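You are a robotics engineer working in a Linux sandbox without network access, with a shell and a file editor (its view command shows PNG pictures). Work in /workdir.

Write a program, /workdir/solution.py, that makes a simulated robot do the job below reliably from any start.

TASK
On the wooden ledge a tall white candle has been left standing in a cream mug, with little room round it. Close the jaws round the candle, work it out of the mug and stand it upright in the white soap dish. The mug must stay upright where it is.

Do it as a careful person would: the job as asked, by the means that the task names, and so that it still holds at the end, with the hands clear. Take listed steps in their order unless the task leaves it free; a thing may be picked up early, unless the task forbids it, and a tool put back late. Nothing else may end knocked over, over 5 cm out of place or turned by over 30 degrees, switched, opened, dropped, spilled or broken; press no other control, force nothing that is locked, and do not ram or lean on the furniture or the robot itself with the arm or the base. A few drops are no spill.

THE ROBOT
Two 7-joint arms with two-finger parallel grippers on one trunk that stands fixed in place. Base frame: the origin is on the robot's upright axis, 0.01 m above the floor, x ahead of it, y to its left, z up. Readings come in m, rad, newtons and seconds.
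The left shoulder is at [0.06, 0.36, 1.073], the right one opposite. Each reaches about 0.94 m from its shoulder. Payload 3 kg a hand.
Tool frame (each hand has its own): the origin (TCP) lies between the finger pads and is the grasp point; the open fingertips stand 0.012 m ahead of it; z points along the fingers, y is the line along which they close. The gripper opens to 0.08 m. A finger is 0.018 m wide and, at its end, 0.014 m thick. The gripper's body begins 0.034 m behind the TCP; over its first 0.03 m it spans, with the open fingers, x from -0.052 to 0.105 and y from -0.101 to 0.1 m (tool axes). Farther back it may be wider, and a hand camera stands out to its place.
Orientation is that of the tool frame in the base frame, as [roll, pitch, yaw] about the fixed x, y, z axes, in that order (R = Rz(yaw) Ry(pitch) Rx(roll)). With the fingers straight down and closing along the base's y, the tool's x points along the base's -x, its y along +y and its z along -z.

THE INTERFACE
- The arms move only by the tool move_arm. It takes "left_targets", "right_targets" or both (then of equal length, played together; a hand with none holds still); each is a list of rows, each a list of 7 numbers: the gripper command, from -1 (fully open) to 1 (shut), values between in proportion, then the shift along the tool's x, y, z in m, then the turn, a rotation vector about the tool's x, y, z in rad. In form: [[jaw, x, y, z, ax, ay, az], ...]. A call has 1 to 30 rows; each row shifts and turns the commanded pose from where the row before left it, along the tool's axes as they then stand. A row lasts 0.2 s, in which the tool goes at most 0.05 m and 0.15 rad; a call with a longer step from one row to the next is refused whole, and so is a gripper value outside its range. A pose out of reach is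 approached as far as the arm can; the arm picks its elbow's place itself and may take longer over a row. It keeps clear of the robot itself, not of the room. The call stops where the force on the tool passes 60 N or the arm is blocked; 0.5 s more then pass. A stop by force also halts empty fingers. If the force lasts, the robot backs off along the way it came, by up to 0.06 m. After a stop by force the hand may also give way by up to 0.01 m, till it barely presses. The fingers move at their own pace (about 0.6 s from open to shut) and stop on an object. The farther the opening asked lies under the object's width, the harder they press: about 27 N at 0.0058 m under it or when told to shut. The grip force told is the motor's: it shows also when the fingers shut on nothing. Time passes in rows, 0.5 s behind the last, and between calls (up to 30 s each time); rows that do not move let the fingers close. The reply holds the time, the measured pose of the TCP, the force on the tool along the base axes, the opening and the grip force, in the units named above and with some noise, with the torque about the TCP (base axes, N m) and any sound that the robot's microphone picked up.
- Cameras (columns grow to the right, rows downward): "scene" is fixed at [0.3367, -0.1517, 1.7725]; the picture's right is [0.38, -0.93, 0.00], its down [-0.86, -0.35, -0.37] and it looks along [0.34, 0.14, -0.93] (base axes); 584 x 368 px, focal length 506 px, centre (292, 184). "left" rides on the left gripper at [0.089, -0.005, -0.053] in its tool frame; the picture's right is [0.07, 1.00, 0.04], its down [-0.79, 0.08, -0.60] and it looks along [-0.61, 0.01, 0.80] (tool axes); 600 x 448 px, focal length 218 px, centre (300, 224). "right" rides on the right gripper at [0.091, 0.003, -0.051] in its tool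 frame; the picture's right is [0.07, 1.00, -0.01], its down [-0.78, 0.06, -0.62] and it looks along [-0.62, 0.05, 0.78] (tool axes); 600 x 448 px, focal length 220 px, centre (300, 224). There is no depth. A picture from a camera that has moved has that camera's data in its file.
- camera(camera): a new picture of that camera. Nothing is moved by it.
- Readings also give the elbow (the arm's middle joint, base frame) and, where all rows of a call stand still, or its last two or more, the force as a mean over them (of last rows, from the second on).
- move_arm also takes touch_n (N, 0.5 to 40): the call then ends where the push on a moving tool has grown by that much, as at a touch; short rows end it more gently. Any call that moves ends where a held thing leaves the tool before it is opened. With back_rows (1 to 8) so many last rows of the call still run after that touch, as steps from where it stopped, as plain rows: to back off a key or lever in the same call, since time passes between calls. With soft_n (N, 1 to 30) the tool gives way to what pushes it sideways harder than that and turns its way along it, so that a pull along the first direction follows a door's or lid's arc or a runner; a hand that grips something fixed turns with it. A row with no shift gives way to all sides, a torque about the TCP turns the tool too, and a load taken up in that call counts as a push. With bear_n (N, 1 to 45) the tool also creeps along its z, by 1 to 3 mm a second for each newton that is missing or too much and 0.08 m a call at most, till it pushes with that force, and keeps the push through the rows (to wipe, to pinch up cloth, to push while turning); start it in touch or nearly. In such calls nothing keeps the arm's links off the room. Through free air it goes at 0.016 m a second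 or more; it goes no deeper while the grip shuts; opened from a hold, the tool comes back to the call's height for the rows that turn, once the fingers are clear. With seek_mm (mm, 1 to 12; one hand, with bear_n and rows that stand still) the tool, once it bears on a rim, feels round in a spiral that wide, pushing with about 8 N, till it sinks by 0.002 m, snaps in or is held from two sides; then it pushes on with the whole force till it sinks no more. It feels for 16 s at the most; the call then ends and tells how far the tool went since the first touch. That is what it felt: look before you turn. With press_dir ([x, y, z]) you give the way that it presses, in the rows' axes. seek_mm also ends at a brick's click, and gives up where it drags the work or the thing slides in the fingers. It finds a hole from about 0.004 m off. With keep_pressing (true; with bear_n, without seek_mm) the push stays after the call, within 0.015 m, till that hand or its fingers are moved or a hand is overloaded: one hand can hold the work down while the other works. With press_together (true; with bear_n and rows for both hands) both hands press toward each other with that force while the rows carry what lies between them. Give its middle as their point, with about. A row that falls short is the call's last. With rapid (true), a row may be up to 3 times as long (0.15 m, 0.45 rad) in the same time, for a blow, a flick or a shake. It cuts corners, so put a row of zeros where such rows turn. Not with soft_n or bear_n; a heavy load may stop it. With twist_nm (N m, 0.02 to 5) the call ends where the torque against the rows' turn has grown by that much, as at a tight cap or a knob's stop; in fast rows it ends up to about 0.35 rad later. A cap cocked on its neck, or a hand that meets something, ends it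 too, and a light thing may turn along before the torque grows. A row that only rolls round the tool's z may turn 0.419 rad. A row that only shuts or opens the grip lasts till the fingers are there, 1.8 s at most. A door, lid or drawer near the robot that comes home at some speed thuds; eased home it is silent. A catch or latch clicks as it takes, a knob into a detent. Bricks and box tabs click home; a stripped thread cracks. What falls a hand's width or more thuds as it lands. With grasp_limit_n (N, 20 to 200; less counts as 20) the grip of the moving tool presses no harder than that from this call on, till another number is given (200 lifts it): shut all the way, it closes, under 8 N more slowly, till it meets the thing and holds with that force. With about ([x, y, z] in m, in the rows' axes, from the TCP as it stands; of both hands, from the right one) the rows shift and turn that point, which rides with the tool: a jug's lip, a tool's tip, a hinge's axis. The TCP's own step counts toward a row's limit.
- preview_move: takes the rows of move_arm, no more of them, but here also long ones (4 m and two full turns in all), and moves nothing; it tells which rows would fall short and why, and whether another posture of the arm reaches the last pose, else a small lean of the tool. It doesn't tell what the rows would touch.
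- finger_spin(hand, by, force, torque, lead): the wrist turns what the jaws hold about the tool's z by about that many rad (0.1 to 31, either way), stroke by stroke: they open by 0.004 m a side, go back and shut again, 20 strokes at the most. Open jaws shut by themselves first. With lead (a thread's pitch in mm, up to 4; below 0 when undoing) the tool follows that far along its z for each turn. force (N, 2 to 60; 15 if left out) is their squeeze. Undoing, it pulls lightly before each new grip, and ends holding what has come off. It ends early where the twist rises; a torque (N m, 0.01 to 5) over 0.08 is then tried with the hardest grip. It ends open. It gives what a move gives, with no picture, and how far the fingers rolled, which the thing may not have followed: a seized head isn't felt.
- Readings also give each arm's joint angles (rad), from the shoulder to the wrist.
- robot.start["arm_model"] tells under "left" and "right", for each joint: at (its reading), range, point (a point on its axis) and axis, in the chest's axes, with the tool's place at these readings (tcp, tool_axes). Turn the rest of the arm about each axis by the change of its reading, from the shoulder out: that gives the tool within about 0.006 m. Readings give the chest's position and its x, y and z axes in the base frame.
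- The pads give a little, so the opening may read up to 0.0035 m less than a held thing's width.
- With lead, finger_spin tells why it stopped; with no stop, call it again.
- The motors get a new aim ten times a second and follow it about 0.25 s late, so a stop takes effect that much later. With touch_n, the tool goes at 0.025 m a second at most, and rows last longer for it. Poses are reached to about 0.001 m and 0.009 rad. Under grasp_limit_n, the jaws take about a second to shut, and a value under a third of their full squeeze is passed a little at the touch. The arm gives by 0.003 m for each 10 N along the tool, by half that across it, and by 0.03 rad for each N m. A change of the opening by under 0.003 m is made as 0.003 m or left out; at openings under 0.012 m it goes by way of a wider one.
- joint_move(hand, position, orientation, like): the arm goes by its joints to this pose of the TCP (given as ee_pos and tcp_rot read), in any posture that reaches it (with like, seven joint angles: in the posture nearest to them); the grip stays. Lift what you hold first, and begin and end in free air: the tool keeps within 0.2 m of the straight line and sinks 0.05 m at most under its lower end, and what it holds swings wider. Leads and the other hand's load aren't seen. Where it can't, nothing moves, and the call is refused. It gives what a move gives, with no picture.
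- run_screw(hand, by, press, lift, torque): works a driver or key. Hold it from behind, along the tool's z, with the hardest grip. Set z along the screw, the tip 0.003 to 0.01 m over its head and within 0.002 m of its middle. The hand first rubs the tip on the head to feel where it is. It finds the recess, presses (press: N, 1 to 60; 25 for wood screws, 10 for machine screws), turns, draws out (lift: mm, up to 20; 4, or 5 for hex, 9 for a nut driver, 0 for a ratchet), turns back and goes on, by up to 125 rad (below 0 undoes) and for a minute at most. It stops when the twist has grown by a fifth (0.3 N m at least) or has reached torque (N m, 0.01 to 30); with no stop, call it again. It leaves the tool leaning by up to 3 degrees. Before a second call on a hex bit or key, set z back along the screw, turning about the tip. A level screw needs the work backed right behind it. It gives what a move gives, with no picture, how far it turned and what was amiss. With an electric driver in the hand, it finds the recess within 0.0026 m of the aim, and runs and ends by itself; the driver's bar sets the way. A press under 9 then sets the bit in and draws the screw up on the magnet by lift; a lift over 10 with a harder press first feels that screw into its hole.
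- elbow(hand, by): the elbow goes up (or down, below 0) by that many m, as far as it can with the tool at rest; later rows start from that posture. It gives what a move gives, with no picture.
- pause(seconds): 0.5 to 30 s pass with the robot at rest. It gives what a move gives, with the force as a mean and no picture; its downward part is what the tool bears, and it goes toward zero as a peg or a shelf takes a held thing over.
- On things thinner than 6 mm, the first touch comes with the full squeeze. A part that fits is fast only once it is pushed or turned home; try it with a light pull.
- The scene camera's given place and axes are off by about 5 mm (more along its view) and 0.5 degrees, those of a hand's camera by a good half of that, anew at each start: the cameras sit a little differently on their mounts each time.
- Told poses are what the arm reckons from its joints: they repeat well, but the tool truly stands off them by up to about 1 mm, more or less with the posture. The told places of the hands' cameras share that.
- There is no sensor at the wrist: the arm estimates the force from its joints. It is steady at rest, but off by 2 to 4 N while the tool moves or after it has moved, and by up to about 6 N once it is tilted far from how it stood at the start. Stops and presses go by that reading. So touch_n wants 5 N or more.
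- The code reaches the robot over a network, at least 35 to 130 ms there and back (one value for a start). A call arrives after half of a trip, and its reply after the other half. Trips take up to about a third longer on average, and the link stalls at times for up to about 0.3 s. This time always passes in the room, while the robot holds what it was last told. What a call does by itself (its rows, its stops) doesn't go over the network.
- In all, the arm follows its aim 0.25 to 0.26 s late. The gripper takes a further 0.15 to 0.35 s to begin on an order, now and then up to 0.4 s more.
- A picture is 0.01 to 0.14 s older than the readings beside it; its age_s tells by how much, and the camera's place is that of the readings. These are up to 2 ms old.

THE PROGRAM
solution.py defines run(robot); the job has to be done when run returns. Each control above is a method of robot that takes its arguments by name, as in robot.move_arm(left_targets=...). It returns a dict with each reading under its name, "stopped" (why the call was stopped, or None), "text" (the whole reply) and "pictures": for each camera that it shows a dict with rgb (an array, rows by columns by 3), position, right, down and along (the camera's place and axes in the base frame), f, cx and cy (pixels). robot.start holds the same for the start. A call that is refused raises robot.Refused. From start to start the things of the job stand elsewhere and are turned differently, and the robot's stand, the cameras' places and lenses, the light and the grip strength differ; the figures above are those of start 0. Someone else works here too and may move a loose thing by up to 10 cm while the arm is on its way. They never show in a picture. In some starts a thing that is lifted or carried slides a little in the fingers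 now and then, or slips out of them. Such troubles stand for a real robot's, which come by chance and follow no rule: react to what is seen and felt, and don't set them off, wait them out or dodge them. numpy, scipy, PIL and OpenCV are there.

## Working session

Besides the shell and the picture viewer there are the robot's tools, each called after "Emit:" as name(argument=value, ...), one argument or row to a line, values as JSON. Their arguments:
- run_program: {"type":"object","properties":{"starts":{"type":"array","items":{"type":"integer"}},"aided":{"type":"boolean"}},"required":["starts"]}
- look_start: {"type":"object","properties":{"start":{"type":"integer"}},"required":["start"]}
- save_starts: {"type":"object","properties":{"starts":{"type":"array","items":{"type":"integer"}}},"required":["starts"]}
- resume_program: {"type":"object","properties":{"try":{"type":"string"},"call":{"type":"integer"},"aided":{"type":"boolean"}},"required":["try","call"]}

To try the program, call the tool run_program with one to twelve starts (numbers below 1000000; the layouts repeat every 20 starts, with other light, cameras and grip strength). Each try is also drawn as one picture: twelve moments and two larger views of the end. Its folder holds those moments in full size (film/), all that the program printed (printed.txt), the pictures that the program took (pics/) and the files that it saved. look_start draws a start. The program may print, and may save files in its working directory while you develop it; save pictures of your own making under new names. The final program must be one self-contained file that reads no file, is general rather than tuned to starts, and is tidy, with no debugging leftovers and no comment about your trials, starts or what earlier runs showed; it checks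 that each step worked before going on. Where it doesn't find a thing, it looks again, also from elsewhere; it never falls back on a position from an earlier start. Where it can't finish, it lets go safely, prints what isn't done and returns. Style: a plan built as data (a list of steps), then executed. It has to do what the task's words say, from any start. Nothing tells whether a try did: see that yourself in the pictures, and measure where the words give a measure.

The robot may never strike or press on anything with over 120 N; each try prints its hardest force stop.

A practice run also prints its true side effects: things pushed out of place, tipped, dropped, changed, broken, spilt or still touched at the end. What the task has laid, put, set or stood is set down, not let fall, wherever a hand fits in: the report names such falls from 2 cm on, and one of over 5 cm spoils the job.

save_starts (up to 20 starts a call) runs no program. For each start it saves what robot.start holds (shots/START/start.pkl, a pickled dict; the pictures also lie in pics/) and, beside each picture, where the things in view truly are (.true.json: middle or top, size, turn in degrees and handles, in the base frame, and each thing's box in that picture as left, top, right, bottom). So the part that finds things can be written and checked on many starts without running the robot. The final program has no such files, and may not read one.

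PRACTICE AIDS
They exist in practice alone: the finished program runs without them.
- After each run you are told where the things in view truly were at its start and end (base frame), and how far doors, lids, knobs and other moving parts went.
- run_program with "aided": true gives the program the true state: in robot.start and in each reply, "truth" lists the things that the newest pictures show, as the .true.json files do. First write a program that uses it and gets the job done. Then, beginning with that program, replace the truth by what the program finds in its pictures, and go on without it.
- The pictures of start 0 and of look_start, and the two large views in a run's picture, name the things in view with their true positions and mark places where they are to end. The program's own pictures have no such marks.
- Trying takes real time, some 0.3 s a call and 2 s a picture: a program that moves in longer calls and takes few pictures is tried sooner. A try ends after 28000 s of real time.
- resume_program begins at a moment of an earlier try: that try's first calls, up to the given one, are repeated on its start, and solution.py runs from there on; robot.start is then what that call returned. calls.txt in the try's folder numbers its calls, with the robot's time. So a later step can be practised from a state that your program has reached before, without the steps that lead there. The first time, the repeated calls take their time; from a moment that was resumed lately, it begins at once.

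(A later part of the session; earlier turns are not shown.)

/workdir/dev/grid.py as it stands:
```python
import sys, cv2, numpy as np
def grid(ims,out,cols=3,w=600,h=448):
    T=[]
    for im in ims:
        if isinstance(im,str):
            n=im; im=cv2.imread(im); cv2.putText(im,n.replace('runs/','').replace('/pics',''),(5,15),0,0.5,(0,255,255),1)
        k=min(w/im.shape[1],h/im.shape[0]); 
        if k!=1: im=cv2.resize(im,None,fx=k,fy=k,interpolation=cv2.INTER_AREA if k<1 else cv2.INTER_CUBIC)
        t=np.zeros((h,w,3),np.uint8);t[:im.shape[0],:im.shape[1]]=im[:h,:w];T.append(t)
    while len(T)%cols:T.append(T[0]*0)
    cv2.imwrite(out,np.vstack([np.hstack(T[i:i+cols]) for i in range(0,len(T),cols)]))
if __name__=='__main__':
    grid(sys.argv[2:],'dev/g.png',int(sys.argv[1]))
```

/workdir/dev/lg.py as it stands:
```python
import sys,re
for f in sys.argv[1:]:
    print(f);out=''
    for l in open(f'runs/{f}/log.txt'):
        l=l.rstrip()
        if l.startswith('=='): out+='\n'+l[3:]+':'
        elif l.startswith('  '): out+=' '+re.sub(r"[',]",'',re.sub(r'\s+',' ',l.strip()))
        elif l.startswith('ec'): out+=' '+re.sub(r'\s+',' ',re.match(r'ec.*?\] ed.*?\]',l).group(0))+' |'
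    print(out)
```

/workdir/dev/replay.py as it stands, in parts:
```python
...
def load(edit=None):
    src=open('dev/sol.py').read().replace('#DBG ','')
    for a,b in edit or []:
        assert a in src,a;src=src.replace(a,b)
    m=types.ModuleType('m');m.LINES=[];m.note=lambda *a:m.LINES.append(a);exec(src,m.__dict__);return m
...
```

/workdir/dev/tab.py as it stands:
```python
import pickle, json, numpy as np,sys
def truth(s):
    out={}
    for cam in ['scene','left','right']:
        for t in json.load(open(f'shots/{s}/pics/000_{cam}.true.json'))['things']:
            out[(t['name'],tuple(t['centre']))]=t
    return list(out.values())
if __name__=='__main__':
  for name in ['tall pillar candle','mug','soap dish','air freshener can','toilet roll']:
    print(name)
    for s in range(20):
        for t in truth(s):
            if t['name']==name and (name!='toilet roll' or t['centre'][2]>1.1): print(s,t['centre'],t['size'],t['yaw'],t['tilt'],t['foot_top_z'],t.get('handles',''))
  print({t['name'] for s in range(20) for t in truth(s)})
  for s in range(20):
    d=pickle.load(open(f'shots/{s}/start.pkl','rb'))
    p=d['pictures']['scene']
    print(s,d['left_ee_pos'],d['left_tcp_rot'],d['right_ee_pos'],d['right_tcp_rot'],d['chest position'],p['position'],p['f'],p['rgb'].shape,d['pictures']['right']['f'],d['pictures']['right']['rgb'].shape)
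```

```bash
cd /workdir && cut -c1-260 runs/010_start106/log.txt | sed -n '50,200p'
```

```text
   hold r 0.94 0.0
ec[-0.6  0.1  0.4] ed[-0.1  0.4  1. ] 52.4 right [0.6565, -0.2971, 1.1258] F [-3.1, 1.9, -9.1] w 0.064 t[0.662, -0.295, 1.077]t0 m[0.717, -0.016, 0.971]t0 s[0.662, -0.396, 0.932]t0  
   hold r 0.94 -0.0
ec[-0.5  1.1  0. ] ed[-0.1  0.4  1. ] 57.5 right [0.6571, -0.2978, 1.0711] F [-3.5, 2.1, -7.9] w 0.064 t[0.663, -0.296, 1.022]t0 m[0.717, -0.016, 0.971]t0 s[0.662, -0.396, 0.932]t0 stopped in row 22 (right hand): the force on the tool changed by as much as was
   hold r 0.95 -0.1
   seat -0.7
ec[-1.3  0.1  0.2] ed[-0.1  0.4  1. ] 59.0 right [0.6565, -0.2966, 1.071] F [-2.6, 1.4, 0.9] w 0.0799 t[0.663, -0.296, 1.022]t0 m[0.717, -0.016, 0.971]t0 s[0.662, -0.396, 0.932]t0  
 60.5 right [0.5736, -0.331, 1.0704] F [-2.2, 2.8, 1.8] w 0.0799 t[0.663, -0.296, 1.022]t0 m[0.717, -0.016, 0.971]t0 s[0.662, -0.396, 0.932]t0  
== verify
 62.0 right [0.5037, -0.3609, 1.1297] F [-1.6, 3.2, 2.3] w 0.0799 t[0.663, -0.296, 1.022]t0 m[0.717, -0.016, 0.971]t0 s[0.662, -0.396, 0.932]t0  
   ['r', 'l'] ['candle'] [0.89 0.89 0.3  0.29]
   ['r', 'l'] ['mug'] [0.73 0.73 0.14 0.16]
   ['r', 'l'] ['dish'] [0.83 0.85 0.48 0.25]
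   end [ 0.6 99.4 -4.2] [-0.002  0.002]
   !! the candle is not in the dish
ec[-0.9  0.4  0.5] ed[-0.2  0.8  1. ] 63.8 right [0.5037, -0.3605, 1.1288] F [-1.9, 3.2, 1.6] w 0.0799 t[0.663, -0.296, 1.022]t0 m[0.717, -0.016, 0.971]t0 s[0.662, -0.396, 0.932]t0  
== verify
 65.0 right [0.5037, -0.3605, 1.1288] F [-1.9, 3.1, 1.6] w 0.0799 t[0.663, -0.296, 1.022]t0 m[0.717, -0.016, 0.971]t0 s[0.662, -0.396, 0.932]t0  
 66.2 right [0.4962, -0.3634, 1.1897] F [-2.6, 2.6, 0.4] w 0.0799 t[0.663, -0.296, 1.022]t0 m[0.717, -0.016, 0.971]t0 s[0.662, -0.396, 0.932]t0  
   ['r', 'l'] ['candle'] [0.88 0.88 0.27 0.22]
   ['r', 'l'] ['mug'] [0.73 0.73 0.23 0.06]
   ['r', 'l'] ['dish'] [0.76 0.78 0.19 0.32]
   end [ 0.7 99.3 -4. ] [-0.002  0.003]
   !! the candle is not in the dish
ec[-0.5  0.5  0.7] ed[0.1 0.9 1.1] 68.0 right [0.4962, -0.3637, 1.1895] F [-1.7, 2.0, 1.3] w 0.0799 t[0.663, -0.296, 1.022]t0 m[0.717, -0.016, 0.971]t0 s[0.662, -0.396, 0.932]t0  
== survey
 69.2 right [0.4962, -0.3637, 1.1895] F [-1.8, 1.9, 1.2] w 0.0799 t[0.663, -0.296, 1.022]t0 m[0.717, -0.016, 0.971]t0 s[0.662, -0.396, 0.932]t0  
 70.6 right [0.4795, -0.4297, 1.2198] F [-1.9, 2.8, 2.5] w 0.0799 t[0.663, -0.296, 1.022]t0 m[0.717, -0.016, 0.971]t0 s[0.662, -0.396, 0.932]t0  
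 72.8 left [0.4004, 0.0198, 1.25] F [-1.1, 2.4, 1.3] w 0.0799 t[0.663, -0.296, 1.022]t0 m[0.717, -0.016, 0.971]t0 s[0.662, -0.396, 0.932]t0  
   ['s', 'l', 'r'] ['dish'] [0.   0.76 0.16 0.2 ]
   ['s', 'l', 'r'] ['candle', 'mug'] [0.   0.12 0.16 0.23]
   ['s', 'l', 'r'] ['candle'] [0.   0.85 0.6  0.45]
   ['s', 'l', 'r'] ['mug'] [0.   0.73 0.2  0.2 ]
== inspect
ec[-2.9 -0.9  6.1] ed[-2.3  0.5  4.4] 76.4 right [0.4932, -0.4322, 1.1783] F [-2.3, 1.3, 2.0] w 0.0799 t[0.663, -0.296, 1.022]t0 m[0.717, -0.016, 0.971]t0 s[0.662, -0.396, 0.932]t0  
   ['r'] ['dish'] [0.86 0.86 0.37 0.29]
ec[-2.9 -0.8  6.3] ed[-2.3  0.7  4.6] 77.8 right [0.5182, -0.4278, 1.1397] F [-2.6, 1.3, 1.7] w 0.0799 t[0.663, -0.296, 1.022]t0 m[0.717, -0.016, 0.971]t0 s[0.662, -0.396, 0.932]t0  
   !! the right hand fell short
 78.9 right [0.5181, -0.428, 1.1396] F [-2.2, 1.4, 1.6] w 0.0799 t[0.663, -0.296, 1.022]t0 m[0.717, -0.016, 0.971]t0 s[0.662, -0.396, 0.932]t0  
== survey
 80.1 right [0.5181, -0.428, 1.1396] F [-2.2, 1.5, 1.8] w 0.0799 t[0.663, -0.296, 1.022]t0 m[0.717, -0.016, 0.971]t0 s[0.662, -0.396, 0.932]t0  
 82.1 right [0.4803, -0.2397, 1.2196] F [-3.0, 1.4, -1.2] w 0.0799 t[0.663, -0.296, 1.022]t0 m[0.717, -0.016, 0.971]t0 s[0.662, -0.396, 0.932]t0  
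 84.7 left [0.3796, 0.1702, 1.3305] F [-3.1, 2.6, -0.8] w 0.0799 t[0.663, -0.296, 1.022]t0 m[0.717, -0.016, 0.971]t0 s[0.662, -0.396, 0.932]t0  
   ['s', 'l', 'r'] ['dish'] [0.   0.24 0.18 0.7 ]
   ['s', 'l', 'r'] ['candle', 'mug'] [0.   0.12 0.16 0.16]
   ['s', 'l', 'r'] ['candle'] [0.   0.85 0.61 0.63]
   ['s', 'l', 'r'] ['mug'] [0.   0.74 0.19 0.26]
== inspect
ec[-3.8  2.7  6.4] ed[-2.4  3.3  3.9] 89.2 right [0.4935, -0.431, 1.1774] F [-1.9, 4.1, -1.4] w 0.0799 t[0.663, -0.296, 1.022]t0 m[0.717, -0.016, 0.971]t0 s[0.662, -0.396, 0.932]t0  
   ['r'] ['dish'] [0.74 0.76 0.27 0.15]
ec[-3.6  1.   3.9] ed[-2.3  0.7  0.8] 90.6 right [0.5177, -0.4269, 1.1375] F [-2.2, 1.9, 0.6] w 0.0799 t[0.663, -0.296, 1.022]t0 m[0.717, -0.016, 0.971]t0 s[0.662, -0.396, 0.932]t0  
   !! the right hand fell short
 91.9 right [0.5177, -0.427, 1.1374] F [-2.0, 1.8, 0.6] w 0.0799 t[0.663, -0.296, 1.022]t0 m[0.717, -0.016, 0.971]t0 s[0.662, -0.396, 0.932]t0  
== survey
 93.1 right [0.5177, -0.427, 1.1374] F [-2.0, 1.9, 0.7] w 0.0799 t[0.663, -0.296, 1.022]t0 m[0.717, -0.016, 0.971]t0 s[0.662, -0.396, 0.932]t0  
 94.9 right [0.4802, -0.3303, 1.249] F [-2.9, 0.8, 0.4] w 0.0799 t[0.663, -0.296, 1.022]t0 m[0.717, -0.016, 0.971]t0 s[0.662, -0.396, 0.932]t0  
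 96.8 left [0.3997, 0.1314, 1.2899] F [-2.7, 1.8, 1.1] w 0.0799 t[0.663, -0.296, 1.022]t0 m[0.717, -0.016, 0.971]t0 s[0.662, -0.396, 0.932]t0  
   ['s', 'l', 'r'] ['dish'] [0.   0.7  0.22 0.23]
   ['s', 'l', 'r'] ['candle', 'mug'] [0.   0.07 0.17 0.2 ]
   ['s', 'l', 'r'] ['candle'] [0.   0.82 0.6  0.46]
   ['s', 'l', 'r'] ['mug'] [0.   0.74 0.17 0.31]
== inspect
ec[-4.1  1.2  7.2] ed[-3.3  2.7  5.3] 100.9 right [0.4924, -0.4323, 1.1795] F [-1.5, 3.1, -0.4] w 0.0799 t[0.663, -0.296, 1.022]t0 m[0.717, -0.016, 0.971]t0 s[0.662, -0.396, 0.932]t0  
   ['r'] ['dish'] [0.74 0.74 0.3  0.35]
ec[-3.7  0.3  5.9] ed[-2.7  1.1  3.5] 102.9 right [0.5616, -0.4168, 1.0668] F [-0.1, 3.3, 0.0] w 0.0799 t[0.663, -0.296, 1.022]t0 m[0.717, -0.016, 0.971]t0 s[0.662, -0.396, 0.932]t0  
   ['r'] ['dish'] [0.78 0.83 0.34 0.3 ]
ec[-1.8 -0.2  6.1] ed[-0.7  0.2  3.4] 104.5 right [0.5053, -0.4309, 1.1564] F [-1.7, 1.5, -0.3] w 0.0799 t[0.663, -0.296, 1.022]t0 m[0.717, -0.016, 0.971]t0 s[0.662, -0.396, 0.932]t0  
   ['r'] ['dish'] [0.8  0.83 0.24 0.35]
== reach
ec[-1.6 -0.3  5.8] ed[-0.5  0.1  3.1] 106.1 right [0.5225, -0.3529, 1.1715] F [-0.7, 1.1, 1.9] w 0.0799 t[0.663, -0.296, 1.022]t0 m[0.717, -0.016, 0.971]t0 s[0.662, -0.396, 0.932]t0  
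   ['r'] ['candle'] [0.82 0.83 0.6  0.67]
ec[-1.2 -0.4  5.8] ed[-0.1  0.1  3.2] 107.5 right [0.5643, -0.336, 1.1214] F [-3.4, 3.1, 2.2] w 0.0799 t[0.663, -0.296, 1.022]t0 m[0.717, -0.016, 0.971]t0 s[0.662, -0.396, 0.932]t0  
   ['r'] ['candle'] [0.87 0.87 0.71 0.59]
ec[-1.  -0.4  5.6] ed[ 0.2 -0.   3. ] 108.6 right [0.6021, -0.3211, 1.0806] F [-1.6, 1.3, 1.0] w 0.0799 t[0.663, -0.296, 1.022]t0 m[0.717, -0.016, 0.971]t0 s[0.662, -0.396, 0.932]t0  
   ['r'] ['candle'] [0.86 0.89 0.63 0.61]
ec[ 0.  -0.7  4.6] ed[ 1.1 -0.5  1.8] 111.8 right [0.6583, -0.2985, 1.0799] F [-2.0, 3.9, -0.2] w 0.0799 t[0.663, -0.296, 1.022]t0 m[0.717, -0.016, 0.971]t0 s[0.662, -0.396, 0.932]t0  
   ['r'] ['candle'] [0.91 0.95 0.69 0.73]
== grip
ec[ 0.8 -1.   3.7] ed[ 1.8 -1.   0.8] 113.6 right [0.6583, -0.298, 1.08] F [-2.4, 3.5, 0.0] w 0.064 t[0.663, -0.297, 1.022]t0 m[0.717, -0.016, 0.971]t0 s[0.662, -0.396, 0.932]t0  
== lift
 117.0 right [0.658, -0.2984, 1.1494] F [-1.5, 4.3, -9.9] w 0.064 t[0.662, -0.297, 1.091]t0 m[0.717, -0.016, 0.971]t0 s[0.662, -0.396, 0.932]t0  
   hold r 0.94 0.3
ec[0.  0.6 4.5] ed[1.2 0.4 1.3] 120.0 right [0.658, -0.2982, 1.2072] F [-3.6, 4.3, -11.4] w 0.064 t[0.663, -0.297, 1.149]t0 m[0.717, -0.016, 0.971]t0 s[0.662, -0.396, 0.932]t0  
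   hold r 0.91 -0.3
== carry
ec[0.3 0.9 4. ] ed[1.2 0.4 1.3] 121.7 right [0.657, -0.3964, 1.2072] F [0.0, 2.3, -10.9] w 0.064 t[0.662, -0.395, 1.149]t0 m[0.717, -0.016, 0.971]t0 s[0.662, -0.396, 0.932]t0  
   hold r 0.92 0.1
ec[0.2 1.  4.1] ed[1.2 0.4 1.3] 124.1 left [0.4109, -0.0958, 1.2255] F [-2.4, 1.5, -9.4] w 0.064 t[0.662, -0.396, 1.149]t0 m[0.717, -0.016, 0.971]t0 s[0.662, -0.396, 0.932]t0  
   hold r 0.92 0.2
   ['l'] ['dish'] [0.91 0.92 0.42 0.45]
== set_down
ec[0.9 0.3 1.4] ed[ 1.4 -0.1  0.4] 127.5 right [0.658, -0.3971, 1.1464] F [-2.6, 1.1, -9.5] w 0.064 t[0.663, -0.397, 1.088]t0 m[0.717, -0.016, 0.971]t0 s[0.662, -0.396, 0.932]t0  
   hold r 0.91 0.2
   ['l'] ['dish'] [0.95 0.95 0.23 0.47]
ec[0.5 1.  2.4] ed[ 1.3 -0.1  0.3] 130.1 right [0.6581, -0.3979, 1.1074] F [-3.0, 2.8, -7.6] w 0.064 t[0.663, -0.397, 1.049]t0 m[0.717, -0.016, 0.971]t0 s[0.662, -0.396, 0.932]t0  
   hold r 0.9 0.0
ec[0.7 0.3 2.4] ed[ 1.3 -0.1  0.3] 132.9 right [0.6578, -0.3971, 1.0844] F [-1.6, 2.1, -6.6] w 0.064 t[0.663, -0.396, 1.026]t0 m[0.717, -0.016, 0.971]t0 s[0.663, -0.396, 0.932]t0 stopped in row 11 (right hand): the force on the tool changed by as much as was  
   hold r 0.94 -0.0
   seat 3.9
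   !! its foot stopped at the wrong height
ec[0.3 0.1 2.4] ed[ 0.3 -0.1  0.3] 134.1 right [0.6579, -0.3972, 1.0844] F [-2.3, 2.2, -8.5] w 0.064 t[0.663, -0.397, 1.026]t0 m[0.717, -0.016, 0.971]t0 s[0.663, -0.396, 0.932]t0  
== carry
   hold r 0.94 -0.0
ec[0.4 1.  2.4] ed[ 0.2 -0.1  0.3] 136.4 right [0.6573, -0.3961, 1.2097] F [-0.8, 1.6, -11.0] w 0.064 t[0.662, -0.396, 1.151]t0 m[0.717, -0.016, 0.971]t0 s[0.663, -0.396, 0.932]t0  
   hold r 0.93 -0.2
ec[1.1 0.9 2.5] ed[ 0.2 -0.1  0.3] 137.9 left [0.4093, 0.0241, 1.2243] F [-1.2, 1.6, -9.0] w 0.064 t[0.662, -0.396, 1.151]t0 m[0.717, -0.016, 0.971]t0 s[0.663, -0.396, 0.932]t0  
   hold r 0.91 0.6
   ['l'] ['dish'] [0.89 0.92 0.53 0.25]
== set_down
ec[1.3 0.3 0.7] ed[ 0.3 -0.2  0.2] 141.3 right [0.6529, -0.3981, 1.147] F [-2.1, 3.1, -7.6] w 0.064 t[0.658, -0.397, 1.089]t0 m[0.717, -0.016, 0.971]t0 s[0.663, -0.396, 0.932]t0  
   hold r 0.94 -0.5
   ['l'] ['dish'] [0.91 0.93 0.01 0.3 ]
ec[0.9 0.1 0.9] ed[ 0.5 -0.3 -0. ] 144.1 right [0.6534, -0.397, 1.1098] F [-0.6, 1.1, -9.9] w 0.064 t[0.658, -0.396, 1.051]t0 m[0.717, -0.016, 0.971]t0 s[0.663, -0.396, 0.932]t0  
   hold r 0.93 0.2
ec[1.3 0.6 1.8] ed[ 0.5 -0.3 -0. ] 147.1 right [0.6541, -0.3977, 1.0843] F [-1.0, 3.5, -6.6] w 0.064 t[0.659, -0.397, 1.026]t0 m[0.717, -0.016, 0.971]t0 s[0.66, -0.396, 0.932]t0 stopped in row 11 (right hand): the force on the tool changed by as much as was  
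   hold r 0.93 -0.1
   seat 2.6
== release
ec[1.  0.7 1.2] ed[ 3.5 -0.3 -0. ] 148.8 right [0.6541, -0.3977, 1.0844] F [-2.0, 3.2, 1.5] w 0.0799 t[0.659, -0.397, 1.026]t0 m[0.717, -0.016, 0.971]t0 s[0.66, -0.396, 0.932]t0  
 150.4 right [0.5664, -0.4167, 1.0836] F [-0.8, 2.5, -0.1] w 0.0799 t[0.659, -0.397, 1.026]t0 m[0.717, -0.016, 0.971]t0 s[0.66, -0.396, 0.932]t0  
== verify
 151.6 right [0.4934, -0.4338, 1.1274] F [-1.1, 2.2, -0.6] w 0.0799 t[0.659, -0.397, 1.026]t0 m[0.717, -0.016, 0.971]t0 s[0.66, -0.396, 0.932]t0  
   ['r', 'l'] ['candle'] [0.8  0.8  0.31 0.31]
   ['r', 'l'] ['mug'] [0.74 0.74 0.32 0.24]
   ['r', 'l'] ['dish'] [0.71 0.83 0.7  0.43]
   end [-2.7 -1.   2.9] [0.002 0.005]
ec[2.2 0.7 1.6] ed[ 3.6  0.2 -0.1]
```

```bash
cd /workdir && cat runs/010_start106/printed.txt; cat dev/kin.py | head -60; cat dev/u.py
```

```text
Could not see that candle and mug stand upright: the candle is not in the dish.
Could not see that candle and mug stand upright: the candle is not in the dish.
Could not measure the dish from close by: the right hand fell short.
Could not measure the dish from close by: the right hand fell short.
Could not stand the candle in the dish: its foot stopped at the wrong height.
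The candle stands upright in the soap dish.
import pickle, numpy as np, sys
from scipy.spatial.transform import Rotation as Rot
from scipy.optimize import least_squares
sys.path.insert(0,'dev')
from tab import truth
def fk(m,q):
    R=np.eye(3);t=np.zeros(3);pts=[]
    for i in range(7):
        p=np.array(m['point'][i]);a=np.array(m['axis'][i]);a=a/np.linalg.norm(a)
        pts.append(R@p+t)
        Ri=Rot.from_rotvec(a*(q[i]-m['at'][i])).as_matrix()
        t=t+R@(p-Ri@p);R=R@Ri
    off=np.array([0,0,1.073])
    return R@np.array(m['tcp'])+t+off,R@np.array(m['tool_axes']).T,np.array(pts)+off
def ik(m,p,R,q0):
    lo,hi=np.array(m['range']).T
    def f(q):
        a,B,_=fk(m,q)
        return np.r_[(a-p)*10,Rot.from_matrix(B@R.T).as_rotvec()*3,0.05*((q-(lo+hi)/2)/(hi-lo)*2)**3]
    r=least_squares(f,np.clip(q0,lo+1e-3,hi-1e-3),bounds=(lo,hi))
    return r.x,np.linalg.norm(r.fun[:6])
def side(yaw,pitch=0):
    z=np.array([np.cos(yaw)*np.cos(pitch),np.sin(yaw)*np.cos(pitch),-np.sin(pitch)])
    y=np.array([np.sin(yaw),-np.cos(yaw),0]);return np.c_[np.cross(y,z),y,z]
if __name__=='__main__':
  np.set_printoptions(precision=2,suppress=True,linewidth=200)
  for s in [0,2,3,11,18,4]:
    d=pickle.load(open(f'shots/{s}/start.pkl','rb'));m=d['arm_model']['right']
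    T={t['name']:t for t in truth(s)}
    for n in ['tall pillar candle','soap dish']:
        c=T[n]['centre']
        q,e=ik(m,np.array([c[0],c[1],1.22]),np.diag([-1,1,-1.]),m['at']);print(s,n,'topdown',round(e,3))
        for yaw in [0,20,40]:
          for q5 in [0,-2,2]:
            q0=np.array(m['at']);q0[6]=-2.5;q0[5]=0;q0[4]=q5
            q,e=ik(m,np.array([c[0],c[1],1.08]),side(np.radians(yaw)),q0)
            P=fk(m,q)[2]
            print('   ',yaw,q,round(e,3),'elbow',P[3],'wrist',P[5])
import pickle,glob,copy,numpy as np,cv2
from sol import *
import sol
from grid import grid
np.set_printoptions(precision=1,suppress=True,linewidth=200)
def recs(pat):
    for f in sorted(glob.glob('runs/'+pat+'/rec.pkl')):
        yield f.split('/')[1],pickle.load(open(f,'rb'))
def hands(l): return [(np.array(l[h+'_ee_pos']),Rotation.from_euler('xyz',l[h+'_tcp_rot']).as_matrix(),l[h+'_grip_width']) for h in('left','right')]
def view(r): return View(r['cam'],r['reply']['pictures'][r['cam']],hands(r['last']))
def bel(r):
    b=Belief();b.state=r['state'].copy();b.spread=r['spread'].copy();return b
def draw(r,b,names,k=3,crop=True):
    v=view(r);v.correct(b[v.camera])
    im=r['reply']['pictures'][r['cam']]['rgb'][:,:,::-1].copy()
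    im=cv2.resize(im,None,fx=k,fy=k,interpolation=cv2.INTER_CUBIC);A=[]
    for n in names:
        rows,fd=b.outline(v,n);P,o=silhouette(n,rows,b[n],v.eye);A.append(v.project(P));s=v.sees(P,fd);P,o=P[s],o[s]
        e=v.edges(P,o,0.002)
        for u,w in zip(v.project(P),e[0]):
            cv2.circle(im,tuple(((u+.5)*k).astype(int).tolist()),1,(0,0,255),-1);cv2.circle(im,tuple(((w+.5)*k).astype(int).tolist()),1,(0,255,0),-1)
    if crop:
        A=np.vstack(A);lo=np.maximum((A.min(0)-15)*k,0).astype(int);hi=((A.max(0)+15)*k).astype(int);im=im[lo[1]:hi[1],lo[0]:hi[0]]
    return im
def true(T):
    c,m,d=T['tall pillar candle'],T['mug'],T['soap dish'];s=c['size'][2]/.19
    a=np.radians(m['yaw']);b=Belief()
    b['candle'][:]=[*c['centre'][:2],(c['centre'][2]+sum(c['foot_top_z']))/3-.095*s,0,0,0,s,s]
    b['mug'][:]=[m['centre'][0]-.018*s*np.cos(a),m['centre'][1]-.018*s*np.sin(a),m['foot_top_z'][0],0,0,0,s,s]
    b['dish'][:]=[*d['centre'][:2],d['foot_top_z'][0],0,0,np.radians(d['yaw']),s,s]
    b.spread[:24]=0;b.spread[:,:24]=0
    for n in THINGS:b.doubt(n,{X:.0003,Y:.0003,Z:.0003,TURN:.01,WIDE:.02,TALL:.01})
    return b
```

```bash
cd /workdir && cat > dev/t5.py <<'E'
import pickle,numpy as np
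R=pickle.load(open('runs/010_start106/rec.pkl','rb'))
last=None
for r in R:
    l=r['last']
    if l['clock']!=last: print(r['tag'],l['clock'],l['right_ee_pos'],l['right_joint angles'],l['right_elbow'])
    last=l['clock']
d=pickle.load(open('shots/0/start.pkl','rb'));print(d['arm_model']['right']['range'])
E
python3 dev/t5.py; grep -n "" runs/010_start106/calls.txt | sed -n '70,95p' | cut -c1-400
```

```text
survey 9.1 [0.4799, -0.33, 1.2505] [0.96, -0.922, -0.506, 2.463, 2.098, -0.4, 0.696] [-0.0271, -0.5539, 1.3207]
inspect 12.5 [0.4932, -0.4297, 1.1797] [0.597, -0.833, -0.559, 2.602, 2.021, -0.115, 0.726] [-0.0702, -0.5009, 1.338]
inspect 14.4 [0.5615, -0.4186, 1.0661] [0.237, -0.286, -0.496, 2.712, 2.545, 0.904, 0.241] [0.0499, -0.4029, 1.3969]
inspect 16.0 [0.505, -0.4297, 1.1552] [0.199, -0.693, -0.452, 2.763, 2.409, 0.56, 0.346] [-0.0749, -0.424, 1.363]
reach 19.0 [0.6109, -0.1365, 1.1706] [0.501, -0.183, -0.183, 2.358, 2.484, 0.709, 0.492] [0.0871, -0.363, 1.3989]
reach 20.4 [0.6413, -0.1055, 1.1202] [0.506, 0.003, -0.169, 2.281, 2.567, 0.806, 0.421] [0.1391, -0.332, 1.3891]
reach 21.6 [0.6717, -0.0784, 1.0798] [0.511, 0.173, -0.154, 2.173, 2.627, 0.852, 0.386] [0.184, -0.305, 1.37]
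reach 24.8 [0.7165, -0.0374, 1.0786] [0.583, 0.326, -0.19, 1.958, 2.658, 0.787, 0.421] [0.217, -0.275, 1.3461]
lift 30.1 [0.7174, -0.0376, 1.148] [0.583, 0.236, -0.175, 1.901, 2.583, 0.648, 0.508] [0.196, -0.2879, 1.3611]
lift 33.2 [0.7162, -0.0373, 1.2048] [0.583, 0.178, -0.159, 1.841, 2.508, 0.545, 0.59] [0.1811, -0.2959, 1.37]
carry 37.8 [0.6565, -0.3968, 1.2042] [0.339, -0.236, -0.421, 2.293, 2.573, 0.557, 0.4] [0.0712, -0.392, 1.3979]
carry 40.1 [0.6566, -0.3968, 1.2042] [0.34, -0.236, -0.422, 2.292, 2.569, 0.559, 0.401] [0.0712, -0.392, 1.3979]
set_down 43.6 [0.6569, -0.397, 1.1404] [0.319, -0.148, -0.438, 2.375, 2.623, 0.719, 0.34] [0.0969, -0.385, 1.397]
set_down 46.0 [0.6565, -0.3974, 1.1029] [0.311, -0.082, -0.447, 2.414, 2.635, 0.824, 0.323] [0.1171, -0.3789, 1.3938]
set_down 49.3 [0.6562, -0.3964, 1.0754] [0.304, -0.026, -0.447, 2.436, 2.67, 0.895, 0.3] [0.1339, -0.3743, 1.391]
release 50.6 [0.6575, -0.3971, 1.1252] [0.305, -0.12, -0.429, 2.389, 2.634, 0.756, 0.335] [0.1048, -0.3819, 1.3961]
release 52.4 [0.6565, -0.2971, 1.1258] [0.377, -0.113, -0.339, 2.388, 2.627, 0.771, 0.353] [0.109, -0.3701, 1.3961]
release 57.5 [0.6571, -0.2978, 1.0711] [0.363, -0.007, -0.342, 2.429, 2.677, 0.909, 0.298] [0.1399, -0.3591, 1.39]
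verify 62.0 [0.5037, -0.3609, 1.1297] [0.232, -0.646, -0.379, 2.829, 2.381, 0.695, 0.387] [-0.059, -0.4189, 1.3719]
verify 66.2 [0.4962, -0.3634, 1.1897] [0.379, -0.78, -0.33, 2.69, 2.094, 0.215, 0.761] [-0.0848, -0.446, 1.352]
survey 72.8 [0.4797, -0.4297, 1.2196] [0.241, -0.874, -0.281, 2.773, 1.236, 0.113, 1.639] [-0.1212, -0.4279, 1.336]
inspect 76.4 [0.4932, -0.4322, 1.1783] [0.808, -0.991, -0.67, 2.765, 1.288, -0.344, 1.389] [-0.0609, -0.5611, 1.3001]
survey 84.7 [0.48, -0.2398, 1.2198] [0.853, -0.84, -0.346, 2.754, 1.213, -0.112, 1.693] [-0.04, -0.5171, 1.3421]
inspect 89.2 [0.4935, -0.431, 1.1774] [0.728, -0.958, -0.642, 2.805, 1.14, -0.269, 1.553] [-0.0721, -0.5441, 1.3091]
survey 96.8 [0.4803, -0.3301, 1.25] [0.314, -0.874, -0.112, 2.754, 1.187, 0.131, 1.826] [-0.118, -0.427, 1.3391]
inspect 100.9 [0.4924, -0.4323, 1.1795] [0.398, -0.785, -0.403, 2.686, 1.777, 0.016, 1.059] [-0.084, -0.4561, 1.3499]
inspect 102.9 [0.5616, -0.4168, 1.0668] [0.089, -0.276, -0.337, 2.719, 2.562, 0.922, 0.265] [0.0519, -0.3881, 1.3982]
inspect 104.5 [0.5053, -0.4309, 1.1564] [0.054, -0.663, -0.318, 2.775, 2.374, 0.623, 0.454] [-0.071, -0.3931, 1.3699]
reach 106.1 [0.5225, -0.3529, 1.1715] [0.154, -0.63, -0.227, 2.733, 2.393, 0.628, 0.501] [-0.0569, -0.3971, 1.376]
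reach 107.5 [0.5643, -0.336, 1.1214] [0.162, -0.387, -0.222, 2.679, 2.52, 0.799, 0.374] [0.0191, -0.385, 1.3962]
reach 108.6 [0.6021, -0.3211, 1.0806] [0.178, -0.18, -0.213, 2.599, 2.602, 0.911, 0.311] [0.0848, -0.3729, 1.398]
reach 111.8 [0.6583, -0.2985, 1.0799] [0.204, -0.021, -0.182, 2.419, 2.665, 0.885, 0.314] [0.1361, -0.359, 1.3911]
lift 117.0 [0.658, -0.2984, 1.1494] [0.211, -0.141, -0.164, 2.36, 2.608, 0.712, 0.394] [0.098, -0.3661, 1.397]
lift 120.0 [0.658, -0.2982, 1.2072] [0.22, -0.211, -0.15, 2.286, 2.546, 0.581, 0.482] [0.0762, -0.3689, 1.3989]
carry 121.7 [0.657, -0.3964, 1.2072] [0.133, -0.223, -0.222, 2.292, 2.562, 0.564, 0.461] [0.0709, -0.3771, 1.399]
carry 124.1 [0.6573, -0.3972, 1.2074] [0.133, -0.223, -0.222, 2.29, 2.559, 0.564, 0.463] [0.0709, -0.3771, 1.399]
set_down 127.5 [0.658, -0.3971, 1.1464] [0.115, -0.145, -0.234, 2.368, 2.615, 0.717, 0.375] [0.096, -0.375, 1.3969]
set_down 130.1 [0.6581, -0.3979, 1.1074] [0.106, -0.08, -0.241, 2.407, 2.644, 0.817, 0.333] [0.1161, -0.3741, 1.3941]
set_down 132.9 [0.6578, -0.3971, 1.0844] [0.103, -0.037, -0.243, 2.426, 2.663, 0.876, 0.311] [0.1299, -0.3729, 1.3919]
carry 134.1 [0.6579, -0.3972, 1.0844] [0.103, -0.037, -0.243, 2.426, 2.662, 0.876, 0.311] [0.1299, -0.3729, 1.3919]
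carry 136.4 [0.6573, -0.3961, 1.2097] [0.119, -0.223, -0.208, 2.29, 2.567, 0.571, 0.449] [0.0699, -0.3762, 1.399]
carry 137.9 [0.6575, -0.3967, 1.2092] [0.119, -0.223, -0.209, 2.29, 2.567, 0.569, 0.449] [0.0699, -0.3762, 1.399]
set_down 141.3 [0.6529, -0.3981, 1.147] [0.101, -0.159, -0.225, 2.386, 2.613, 0.726, 0.374] [0.0911, -0.3751, 1.398]
set_down 144.1 [0.6534, -0.397, 1.1098] [0.096, -0.098, -0.23, 2.421, 2.644, 0.817, 0.34] [0.1109, -0.3741, 1.3949]
set_down 147.1 [0.6541, -0.3977, 1.0843] [0.091, -0.047, -0.234, 2.438, 2.66, 0.881, 0.312] [0.1269, -0.373, 1.3921]
verify 151.6 [0.4934, -0.4338, 1.1274] [-0.019, -0.646, -0.297, 2.848, 2.381, 0.721, 0.426] [-0.067, -0.3821, 1.373]
[[-2.86234, 2.86234], [-1.72788, 1.72788], [-2.86234, 2.86234], [0.10472, 3.03687], [-2.86234, 2.86234], [-0.57596, 3.12414], [-3.64774, 2.07694]]
70:70 82.1 s move_arm
71:71 84.7 s move_arm
72:72 84.7 s camera
73:73 84.8 s camera
74:74 84.9 s camera
75:75 89.2 s move_arm
76:76 89.2 s camera
77:77 90.6 s move_arm
78:78 91.9 s pause
79:79 93.1 s move_arm
80:80 94.9 s move_arm
81:81 96.8 s move_arm
82:82 96.9 s camera
83:83 97.0 s camera
84:84 97.1 s camera
85:85 100.9 s move_arm
86:86 101.0 s camera
87:87 102.9 s move_arm
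88:88 103.0 s camera
89:89 104.5 s move_arm
90:90 104.6 s camera
91:91 106.1 s move_arm
92:92 106.2 s camera
93:93 107.5 s move_arm
94:94 107.6 s camera
95:95 108.6 s move_arm
```

```bash
cd /workdir && cat > dev/t5.py <<'E'
import pickle,numpy as np,glob
np.set_printoptions(precision=2,suppress=True,linewidth=220)
for f in sorted(glob.glob('runs/00[89]_*/rec.pkl')+glob.glob('runs/010_*/rec.pkl')):
    R=pickle.load(open(f,'rb'))
    L=[r['last'] for r in R if r['tag'] in('survey','inspect')]
    L=[L[0]]+L[3:5]
    print(f[5:17],*[np.array(l['right_joint angles'])[[0,2,4,5,6]] for l in L],np.diff([l['clock'] for l in L]))
E
python3 dev/t5.py; python3 dev/lg.py 010_start103 010_start107 | cut -c1-700
```

```text
008_start1/r [ 0.99 -0.52  2.08 -0.42  0.71] [ 0.81 -0.63  2.01 -0.07  0.75] [ 0.54 -0.6   2.58  0.89  0.27] [3. 2.]
008_start11/ [ 0.99 -0.52  2.07 -0.42  0.71] [ 0.93 -0.65  2.07  0.    0.71] [ 0.72 -0.65  2.59  0.92  0.29] [3.1 2. ]
008_start12/ [ 0.96 -0.51  2.1  -0.4   0.69] [ 0.95 -0.62  2.05 -0.01  0.72] [ 0.7  -0.6   2.59  0.94  0.28] [3.3 1.9]
008_start16/ [ 0.98 -0.51  2.06 -0.41  0.73] [ 0.94 -0.68  2.06  0.07  0.74] [ 0.77 -0.7   2.6   0.94  0.33] [3.1 1.9]
008_start4/r [ 0.98 -0.52  2.08 -0.41  0.71] [ 0.98 -0.87  2.    0.07  0.79] [ 0.81 -0.9   2.63  0.96  0.44] [3.5 1.8]
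008_start5/r [ 0.98 -0.51  2.06 -0.42  0.73] [ 1.23 -0.74  1.98  0.06  0.84] [ 1.05 -0.76  2.61  0.93  0.38] [3.4 1.9]
009_start102 [ 0.98 -0.52  2.09 -0.41  0.7 ] [ 1.04 -0.7   2.03  0.06  0.77] [ 0.86 -0.71  2.62  0.95  0.35] [3.5 2. ]
009_start103 [ 0.98 -0.52  2.09 -0.41  0.7 ] [ 0.56 -0.56  2.02 -0.06  0.75] [ 0.24 -0.5   2.57  0.9   0.26] [3.5 1.8]
009_start106 [ 0.96 -0.51  2.09 -0.4   0.7 ] [ 0.59 -0.57  2.01 -0.12  0.74] [ 0.25 -0.5   2.56  0.92  0.23] [3.4 1.9]
009_start107 [ 0.98 -0.51  2.09 -0.42  0.7 ] [ 0.75 -0.61  2.02 -0.08  0.74] [ 0.41 -0.53  2.57  0.89  0.27] [3.3 2. ]
009_start108 [ 0.98 -0.52  2.07 -0.41  0.71] [ 0.92 -0.61  2.02 -0.1   0.74] [ 0.6  -0.57  2.57  0.88  0.27] [2.8 1.7]
009_start110 [ 0.99 -0.52  2.06 -0.42  0.74] [ 0.71 -0.59  1.97 -0.15  0.78] [ 0.32 -0.5   2.55  0.87  0.25] [3.1 1.9]
009_start113 [ 0.97 -0.51  2.09 -0.41  0.7 ] [ 0.66 -0.62  2.04 -0.02  0.73] [ 0.4  -0.6   2.59  0.93  0.27] [3.4 1.9]
009_start114 [ 0.98 -0.52  2.08 -0.41  0.71] [ 1.02 -0.62  2.03  0.02  0.76] [ 0.83 -0.65  2.6   0.93  0.3 ] [3.4 2. ]
009_start115 [ 0.98 -0.52  2.07 -0.41  0.72] [ 1.03 -0.58  2.1  -0.03  0.67] [ 0.79 -0.58  2.56  0.93  0.25] [3.4 1.8]
009_start117 [ 0.97 -0.51  2.08 -0.4   0.71] [ 0.78 -0.59  2.02 -0.1   0.73] [ 0.43 -0.51  2.57  0.9   0.25] [2.7 1.9]
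009_start118 [ 0.96 -0.5   2.09 -0.4   0.71] [ 0.71 -0.54  2.03 -0.16  0.72] [ 0.3  -0.44  2.55  0.9   0.23] [2.9 2.1]
009_start119 [ 0.96 -0.5   2.08 -0.4   0.72] [ 0.9  -0.58  2.03 -0.07  0.73] [ 0.61 -0.55  2.57  0.93  0.24] [3.1 2. ]
010_start100 [ 1.   -0.52  2.07 -0.43  0.71] [ 0.93 -0.56  2.1   0.01  0.68] [ 0.73 -0.56  2.57  0.94  0.26] [3.5 2.1]
010_start101 [ 0.98 -0.51  2.08 -0.41  0.71] [ 0.88 -0.66  2.   -0.12  0.74] [ 0.51 -0.57  2.58  0.88  0.27] [3.2 1.8]
010_start103 [ 0.97 -0.51  2.08 -0.41  0.71] [ 0.59 -0.59  2.01 -0.08  0.75] [ 0.26 -0.51  2.57  0.9   0.25] [3.3 1.9]
010_start106 [ 0.96 -0.51  2.1  -0.4   0.7 ] [ 0.6  -0.56  2.02 -0.12  0.73] [ 0.24 -0.5   2.54  0.9   0.24] [3.4 1.9]
010_start107 [ 0.98 -0.52  2.08 -0.41  0.7 ] [ 0.73 -0.6   2.02 -0.06  0.74] [ 0.41 -0.53  2.58  0.88  0.26] [3.4 2. ]
010_start109 [ 0.97 -0.5   2.07 -0.41  0.73] [ 0.77 -0.54  2.02 -0.08  0.75] [ 0.47 -0.51  2.56  0.9   0.24] [3.1 2. ]
010_start113 [ 0.96 -0.51  2.09 -0.41  0.7 ] [ 0.67 -0.63  2.04 -0.03  0.72] [ 0.41 -0.61  2.58  0.92  0.27] [3.3 1.9]
010_start114 [ 0.99 -0.52  2.07 -0.41  0.71] [ 1.04 -0.65  2.07  0.01  0.72] [ 0.84 -0.65  2.59  0.93  0.29] [3.3 1.9]
010_start116 [ 0.97 -0.51  2.08 -0.41  0.72] [ 0.96 -0.68  2.03  0.02  0.75] [ 0.77 -0.7   2.59  0.94  0.33] [3.5 2. ]
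010_start103

prepare: ec[-713. 113. -6.] ed[-680. 412. -5.] |
survey: [s l r] [dish] [0. 0.92 0.22 0.47] [s l r] [candle mug] [0. 0.86 0.86 0.12]
inspect: ec[ 1. 0.5 -3.6] ed[ 1. 0.4 -4. ] | [r] [dish] [0.95 0.96 0.39 0.15] ec[ 1.3 0.2 -4. ] ed[ 1.3 -0.3 -4.5] | [r] [dish] [0.86 0.86 0.43 0.37] ec[ 0.5 1. -2.6] ed[ 1.1 0.8 -2.9] | [r] [dish] [0.9 0.9 0.41 0.52]
reach: ec[ 0.5 1.1 -2.6] ed[ 1.2 0.8 -2.9] | [r] [candle mug] [0.74 0.75 0.1 0.02] ec[ 1. 1.1 -2.3] ed[ 1.8 0.8 -2.5] | [r] [candle mug] [0.77 0.78 0.09 0.06] ec[ 0.5 0.9 -2.1] ed[ 1.4 1. -2.3] | [r] [candle mug] [0.77 0.79 0.14 0.14] ec[ 0.6 1. -2.1] ed[ 1.6 1. -2.4] | [r] [candle] [0.97 0.98 0.31 0.77]
grip: ec[ 0.8 0.7 -2.2] ed[ 1.6 0.7 -2.5] |
lift: hold r 0.97 -0.1 ec[ 0.7 1.3 -1.1] ed[ 1.5 0.9 -2.4] | hold r 0.94 -0.2
carry: ec[ 0.1 1.3 -1.5] ed[ 1.4 0.9 -2.4] | hold r 0.99 0.4 ec[ 0.6 0.4 -1.8] ed[ 1.4 0.9 -2.4] | hold r 0.99 0.0 [l] [dish] [0.85 0.89 0.47 0.49]
set_down: ec[ 0.3 1.5 -1.1] ed[-18.7 51. -1.8] | hold r 0.97 0.1 [l] [dish] [0.13 0. 0.31 0.3 ] !! the dish is not to be seen ec[ 0.4 0.3 -1. ] ed[-18.7 51. -1.9] |
carry: hold r 0.97 -0.1 ec[ 0.6 1. -0.9] ed[-18.7 51. -1.9] | hold r 0.97 -0.1 ec[ 0.9 0.5 -0.6] ed[-18.7 51. -1.9] | hold r 0.98 0.1 [l] [dish] [0.14 0.91 0.34 0.4 ] !! the dish has been moved ec[0.9 1.1 0. ] ed[ 2.2 -0. -1.7] |
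carry: hold r 0.98 -0.0 ec[ 0.9 1.1 -0.1] ed[ 2.2 -0. -1.7] | hold r 0.99 0.3 ec[ 0.5 1. -0.4] ed[ 2.2 -0. -1.7] | hold r 0.99 0.0 [l] [dish] [0.91 0.91 0.34 0.47]
set_down: ec[ 0.9 -0.2 -0.3] ed[ 2.5 -0.5 -1.6] | hold r 0.99 -0.2 [l] [dish] [0.91 0.92 0. 0.36] ec[ 1.1 0.7 -0.7] ed[ 2.5 -0.6 -1.5] | hold r 0.98 0.0 ec[ 0.8 0.5 -0.1] ed[ 2.5 -0.6 -1.5] | hold r 0.98 -0.0 seat 1.2
release: ec[ 0.6 0.6 -0.3] ed[-0.5 -0.6 -1.5] |
verify: [r l] [candle] [0.78 0.77 0.3 0.35] [r l] [mug] [0.84 0.84 0.26 0.11] [r l] [dish] [0.84 0.85 0.61 0.26] end [-0.1 -0.5 -0. ] [-0.001 -0.003] ec[-0.2 0.2 -1.2] ed[ 0. -0. -1.1] |
010_start107

prepare: ec[-725. 15. -3.] ed[-697. 328. -8.] |
survey: [s l r] [dish] [0.13 0.86 0.42 0.4 ] [s l r] [candle mug] [0.02 0.68 0.17 0.1 ]
inspect: ec[-1.9 -2.3 -1.6] ed[-0.8 -3.2 -1.5] | [r] [dish] [0.97 0.97 0.36 0.33] ec[-2.2 -2.3 -1.3] ed[-1.3 -2.9 -1.1] | [r] [dish] [0.88 0.89 0.32 0.09] ec[-1.1 -1.8 -1. ] ed[ 0.2 -3. -1.2] | [r] [dish] [0.95 0.96 0.3 0.25]
reach: ec[-21.1 -91.7 -0.9] ed[ 0.3 -2.9 -1.1] | [r] [candle mug] [0.04 0.8 0.28 0.17] !! the candle has been moved ec[ 0.2 -1.8 -0.9] ed[ 0. -2.8 -1.2] |
reach: [r] [candle mug] [0.74 0.74 0.11 0.29] ec[-0.1 -2.1 -0.8] ed[-0.1 -2.8 -1. ] | [r] [candle mug] [0.74 0.72 0.07 0.07] ec[ 0.1 -1.9 -0.7] ed[-0. -2.7 -1. ] | [r] [candle mug] [0.75 0.48 0.18 0.12] ec[ 0.1 -1.7 -0.6] ed[-0. -2.6 -0.9] | [r] [candle] [0.91 0.92 0.22 0.2 ]
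grip: ec[-0.4 -2. -0.4] ed[-0.3 -2.5 -0.7] |
lift: hold r 0.84 -15.3 !! the candle has slid too far in the jaws ec[-0.8 -0.3 0. ] ed[-0.8 -1.3 -0.4] |
reach: hold r 0.83 0.3 ec[-0.9 -0.5 -0.1] ed[-0.8 -1.3 -0.4] | hold r 0.89 -0.1 seat 0.2 ec[-1.2 -0.9 -0.3] ed[-0.8 -1.3 -0.4] | [r] [candle mug] [0.76 0.76 0.24 0.1 ] ec[-0.8 -0.6 -0.4] ed[-0.8 -1.3 -0.4] | [r] [candle mug] [0.76 0.77 0.1 0.26] ec[-1.2 -0.9 -0.2] ed[-0.9 -1.3 -0.4] | [r] [candle mug] [0.76 0.77 0.15 0.05] ec[-1.2 -1. -0. ] ed[-0.8 -1.3 -0.6] | [r] [candle] [0.9 0.91 0.3 0.55]
grip: ec[-1.3 -0.9 -0.1] ed[-0.7 -1.3 -0.6] |
lift: hold r 0.71 -46.3 !! the candle has slid too far in the jaws ec[-1. -1.7 -0.5] ed[-0.7 -1.2 -0.6] |
reach: hold r 0.73 0.0 ec[-1. -1.7 0. ] ed[-0.7 -1.2 -0.6] | hold r 0.75 0.5 seat 0.2 ec[-0.8 -1.2 0.2] ed[-0.7 -1.2 -0.6] | [r] [candle mug] [0.79 0.78 0.3 0.1 ] ec[-0.6 -1.1 -0.2] ed[-0.7 -1.2 -0.6] | [r] [candle mug] [0.78 0.79 0.05 0.07] ec[-0.8 -1.3 -0.3] ed[-0.8 -1.2 -0.7] | [r] [candle mug] [0.73 0.37 0.1 0.37] ec[-0.5 -1. -0.1] ed[-0.7 -1.2 -0.7] | [r] [candle] [0.92 0.93 0.24 0.19]
grip: ec[-0.8 -1.2 0. ] ed[-0.7 -1.2 -0.7] |
lift: !! stopped in row 4 (right hand): the held thing left the tool;
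survey: [s l r] [dish] [0.09 0.9 0.44 0.38] [s l r] [candle mug] [0.01 0.72 0.18 0.23]
inspect: ec[-1.6 -2. -1.9] ed[-1.4 -3.1 -1.4] | [r] [dish] [0.94 0.94 0.35 0.38] ec[-1.6 -2.3 -1.2] ed[-1.5 -3.1 -0.6] | [r] [dish] [0.89 0.91 0.32 0.11] ec[-0.9 -1.2 -1. ] ed[ 0.1 -2.8 -0.8] | [r] [dish] [0.98 0.98 0.27 0.39]
reach: ec[-0.9 -1.3 -1.1] ed[ 0.1 -2.8 -0.9] | [r] [candle mug] [0.73 0.74 0.25 0.08] ec[ 0.2 -0.8 0.2] ed[ 0.1 -1.4 0.4] | [r] [candle mug] [0.72 0.74 0.12 0.25] ec[ 0.2 -0.8 0.5] ed[ 0. -1.3 0.6] | [r] [candle mug] [0.73 0.46 0.15 0.33] ec[ 0.8 -0.5 0.2] ed[ 0.5 -1.4 0.3] | [r] [candle] [0.93 0.93 0.24 0.2 ]
grip: ec[ 0.6 -0.3 0.3] ed[ 0.4 -1.2 0.4] |
lift: hold r 0.83 0.2 ec[ 0.3 -0.1 0.5] ed[-0.1 -0.4 0.5] | hold r 0.9 -0.3
carry: ec[0.1 0.4 0.3] ed[-0.1 -0.4 0.5] | hold r 0.98 -3.1 ec[0.1 0.1 1. ] ed[-0.1 -0.4 0.5] | hold r 0.98 0.0 [l] [dish] [0.79 0.8 0.59 0.29]
set_down: ec[ 0.4 0.3 -1.2] ed[ 0.3 -0.5 -0.3] | hold r 0.98 -0.0 [l] [dish] [0.76 0.77 0.59 0. ] ec[ 0.1 0.8 -1.4] ed[ 0.3 -0.5 -0.4] | hold r 0.9 -0.2 ec[ 0.7 -1. -1.2] ed[ 0.3 -0.5 -0.4] | hold r 0.95 0.5 seat -0.8
release: ec[ 0.5 0.1 -1.3] ed[-0.7 0.5 -0.4] |
verify: [r l] [candle] [0.79 0.79 0.36 0.35] [r l] [mug] [0.74 0.74 0.14 0.23] [r l] [dish] [0.81 0.81 0.7 0.56] end [ 0.6 -0.1 -0.5] [0. 0.002] ec[ 0.9 0.3 -0.9] ed[ 0.3 -0.7 -0.5] |
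```

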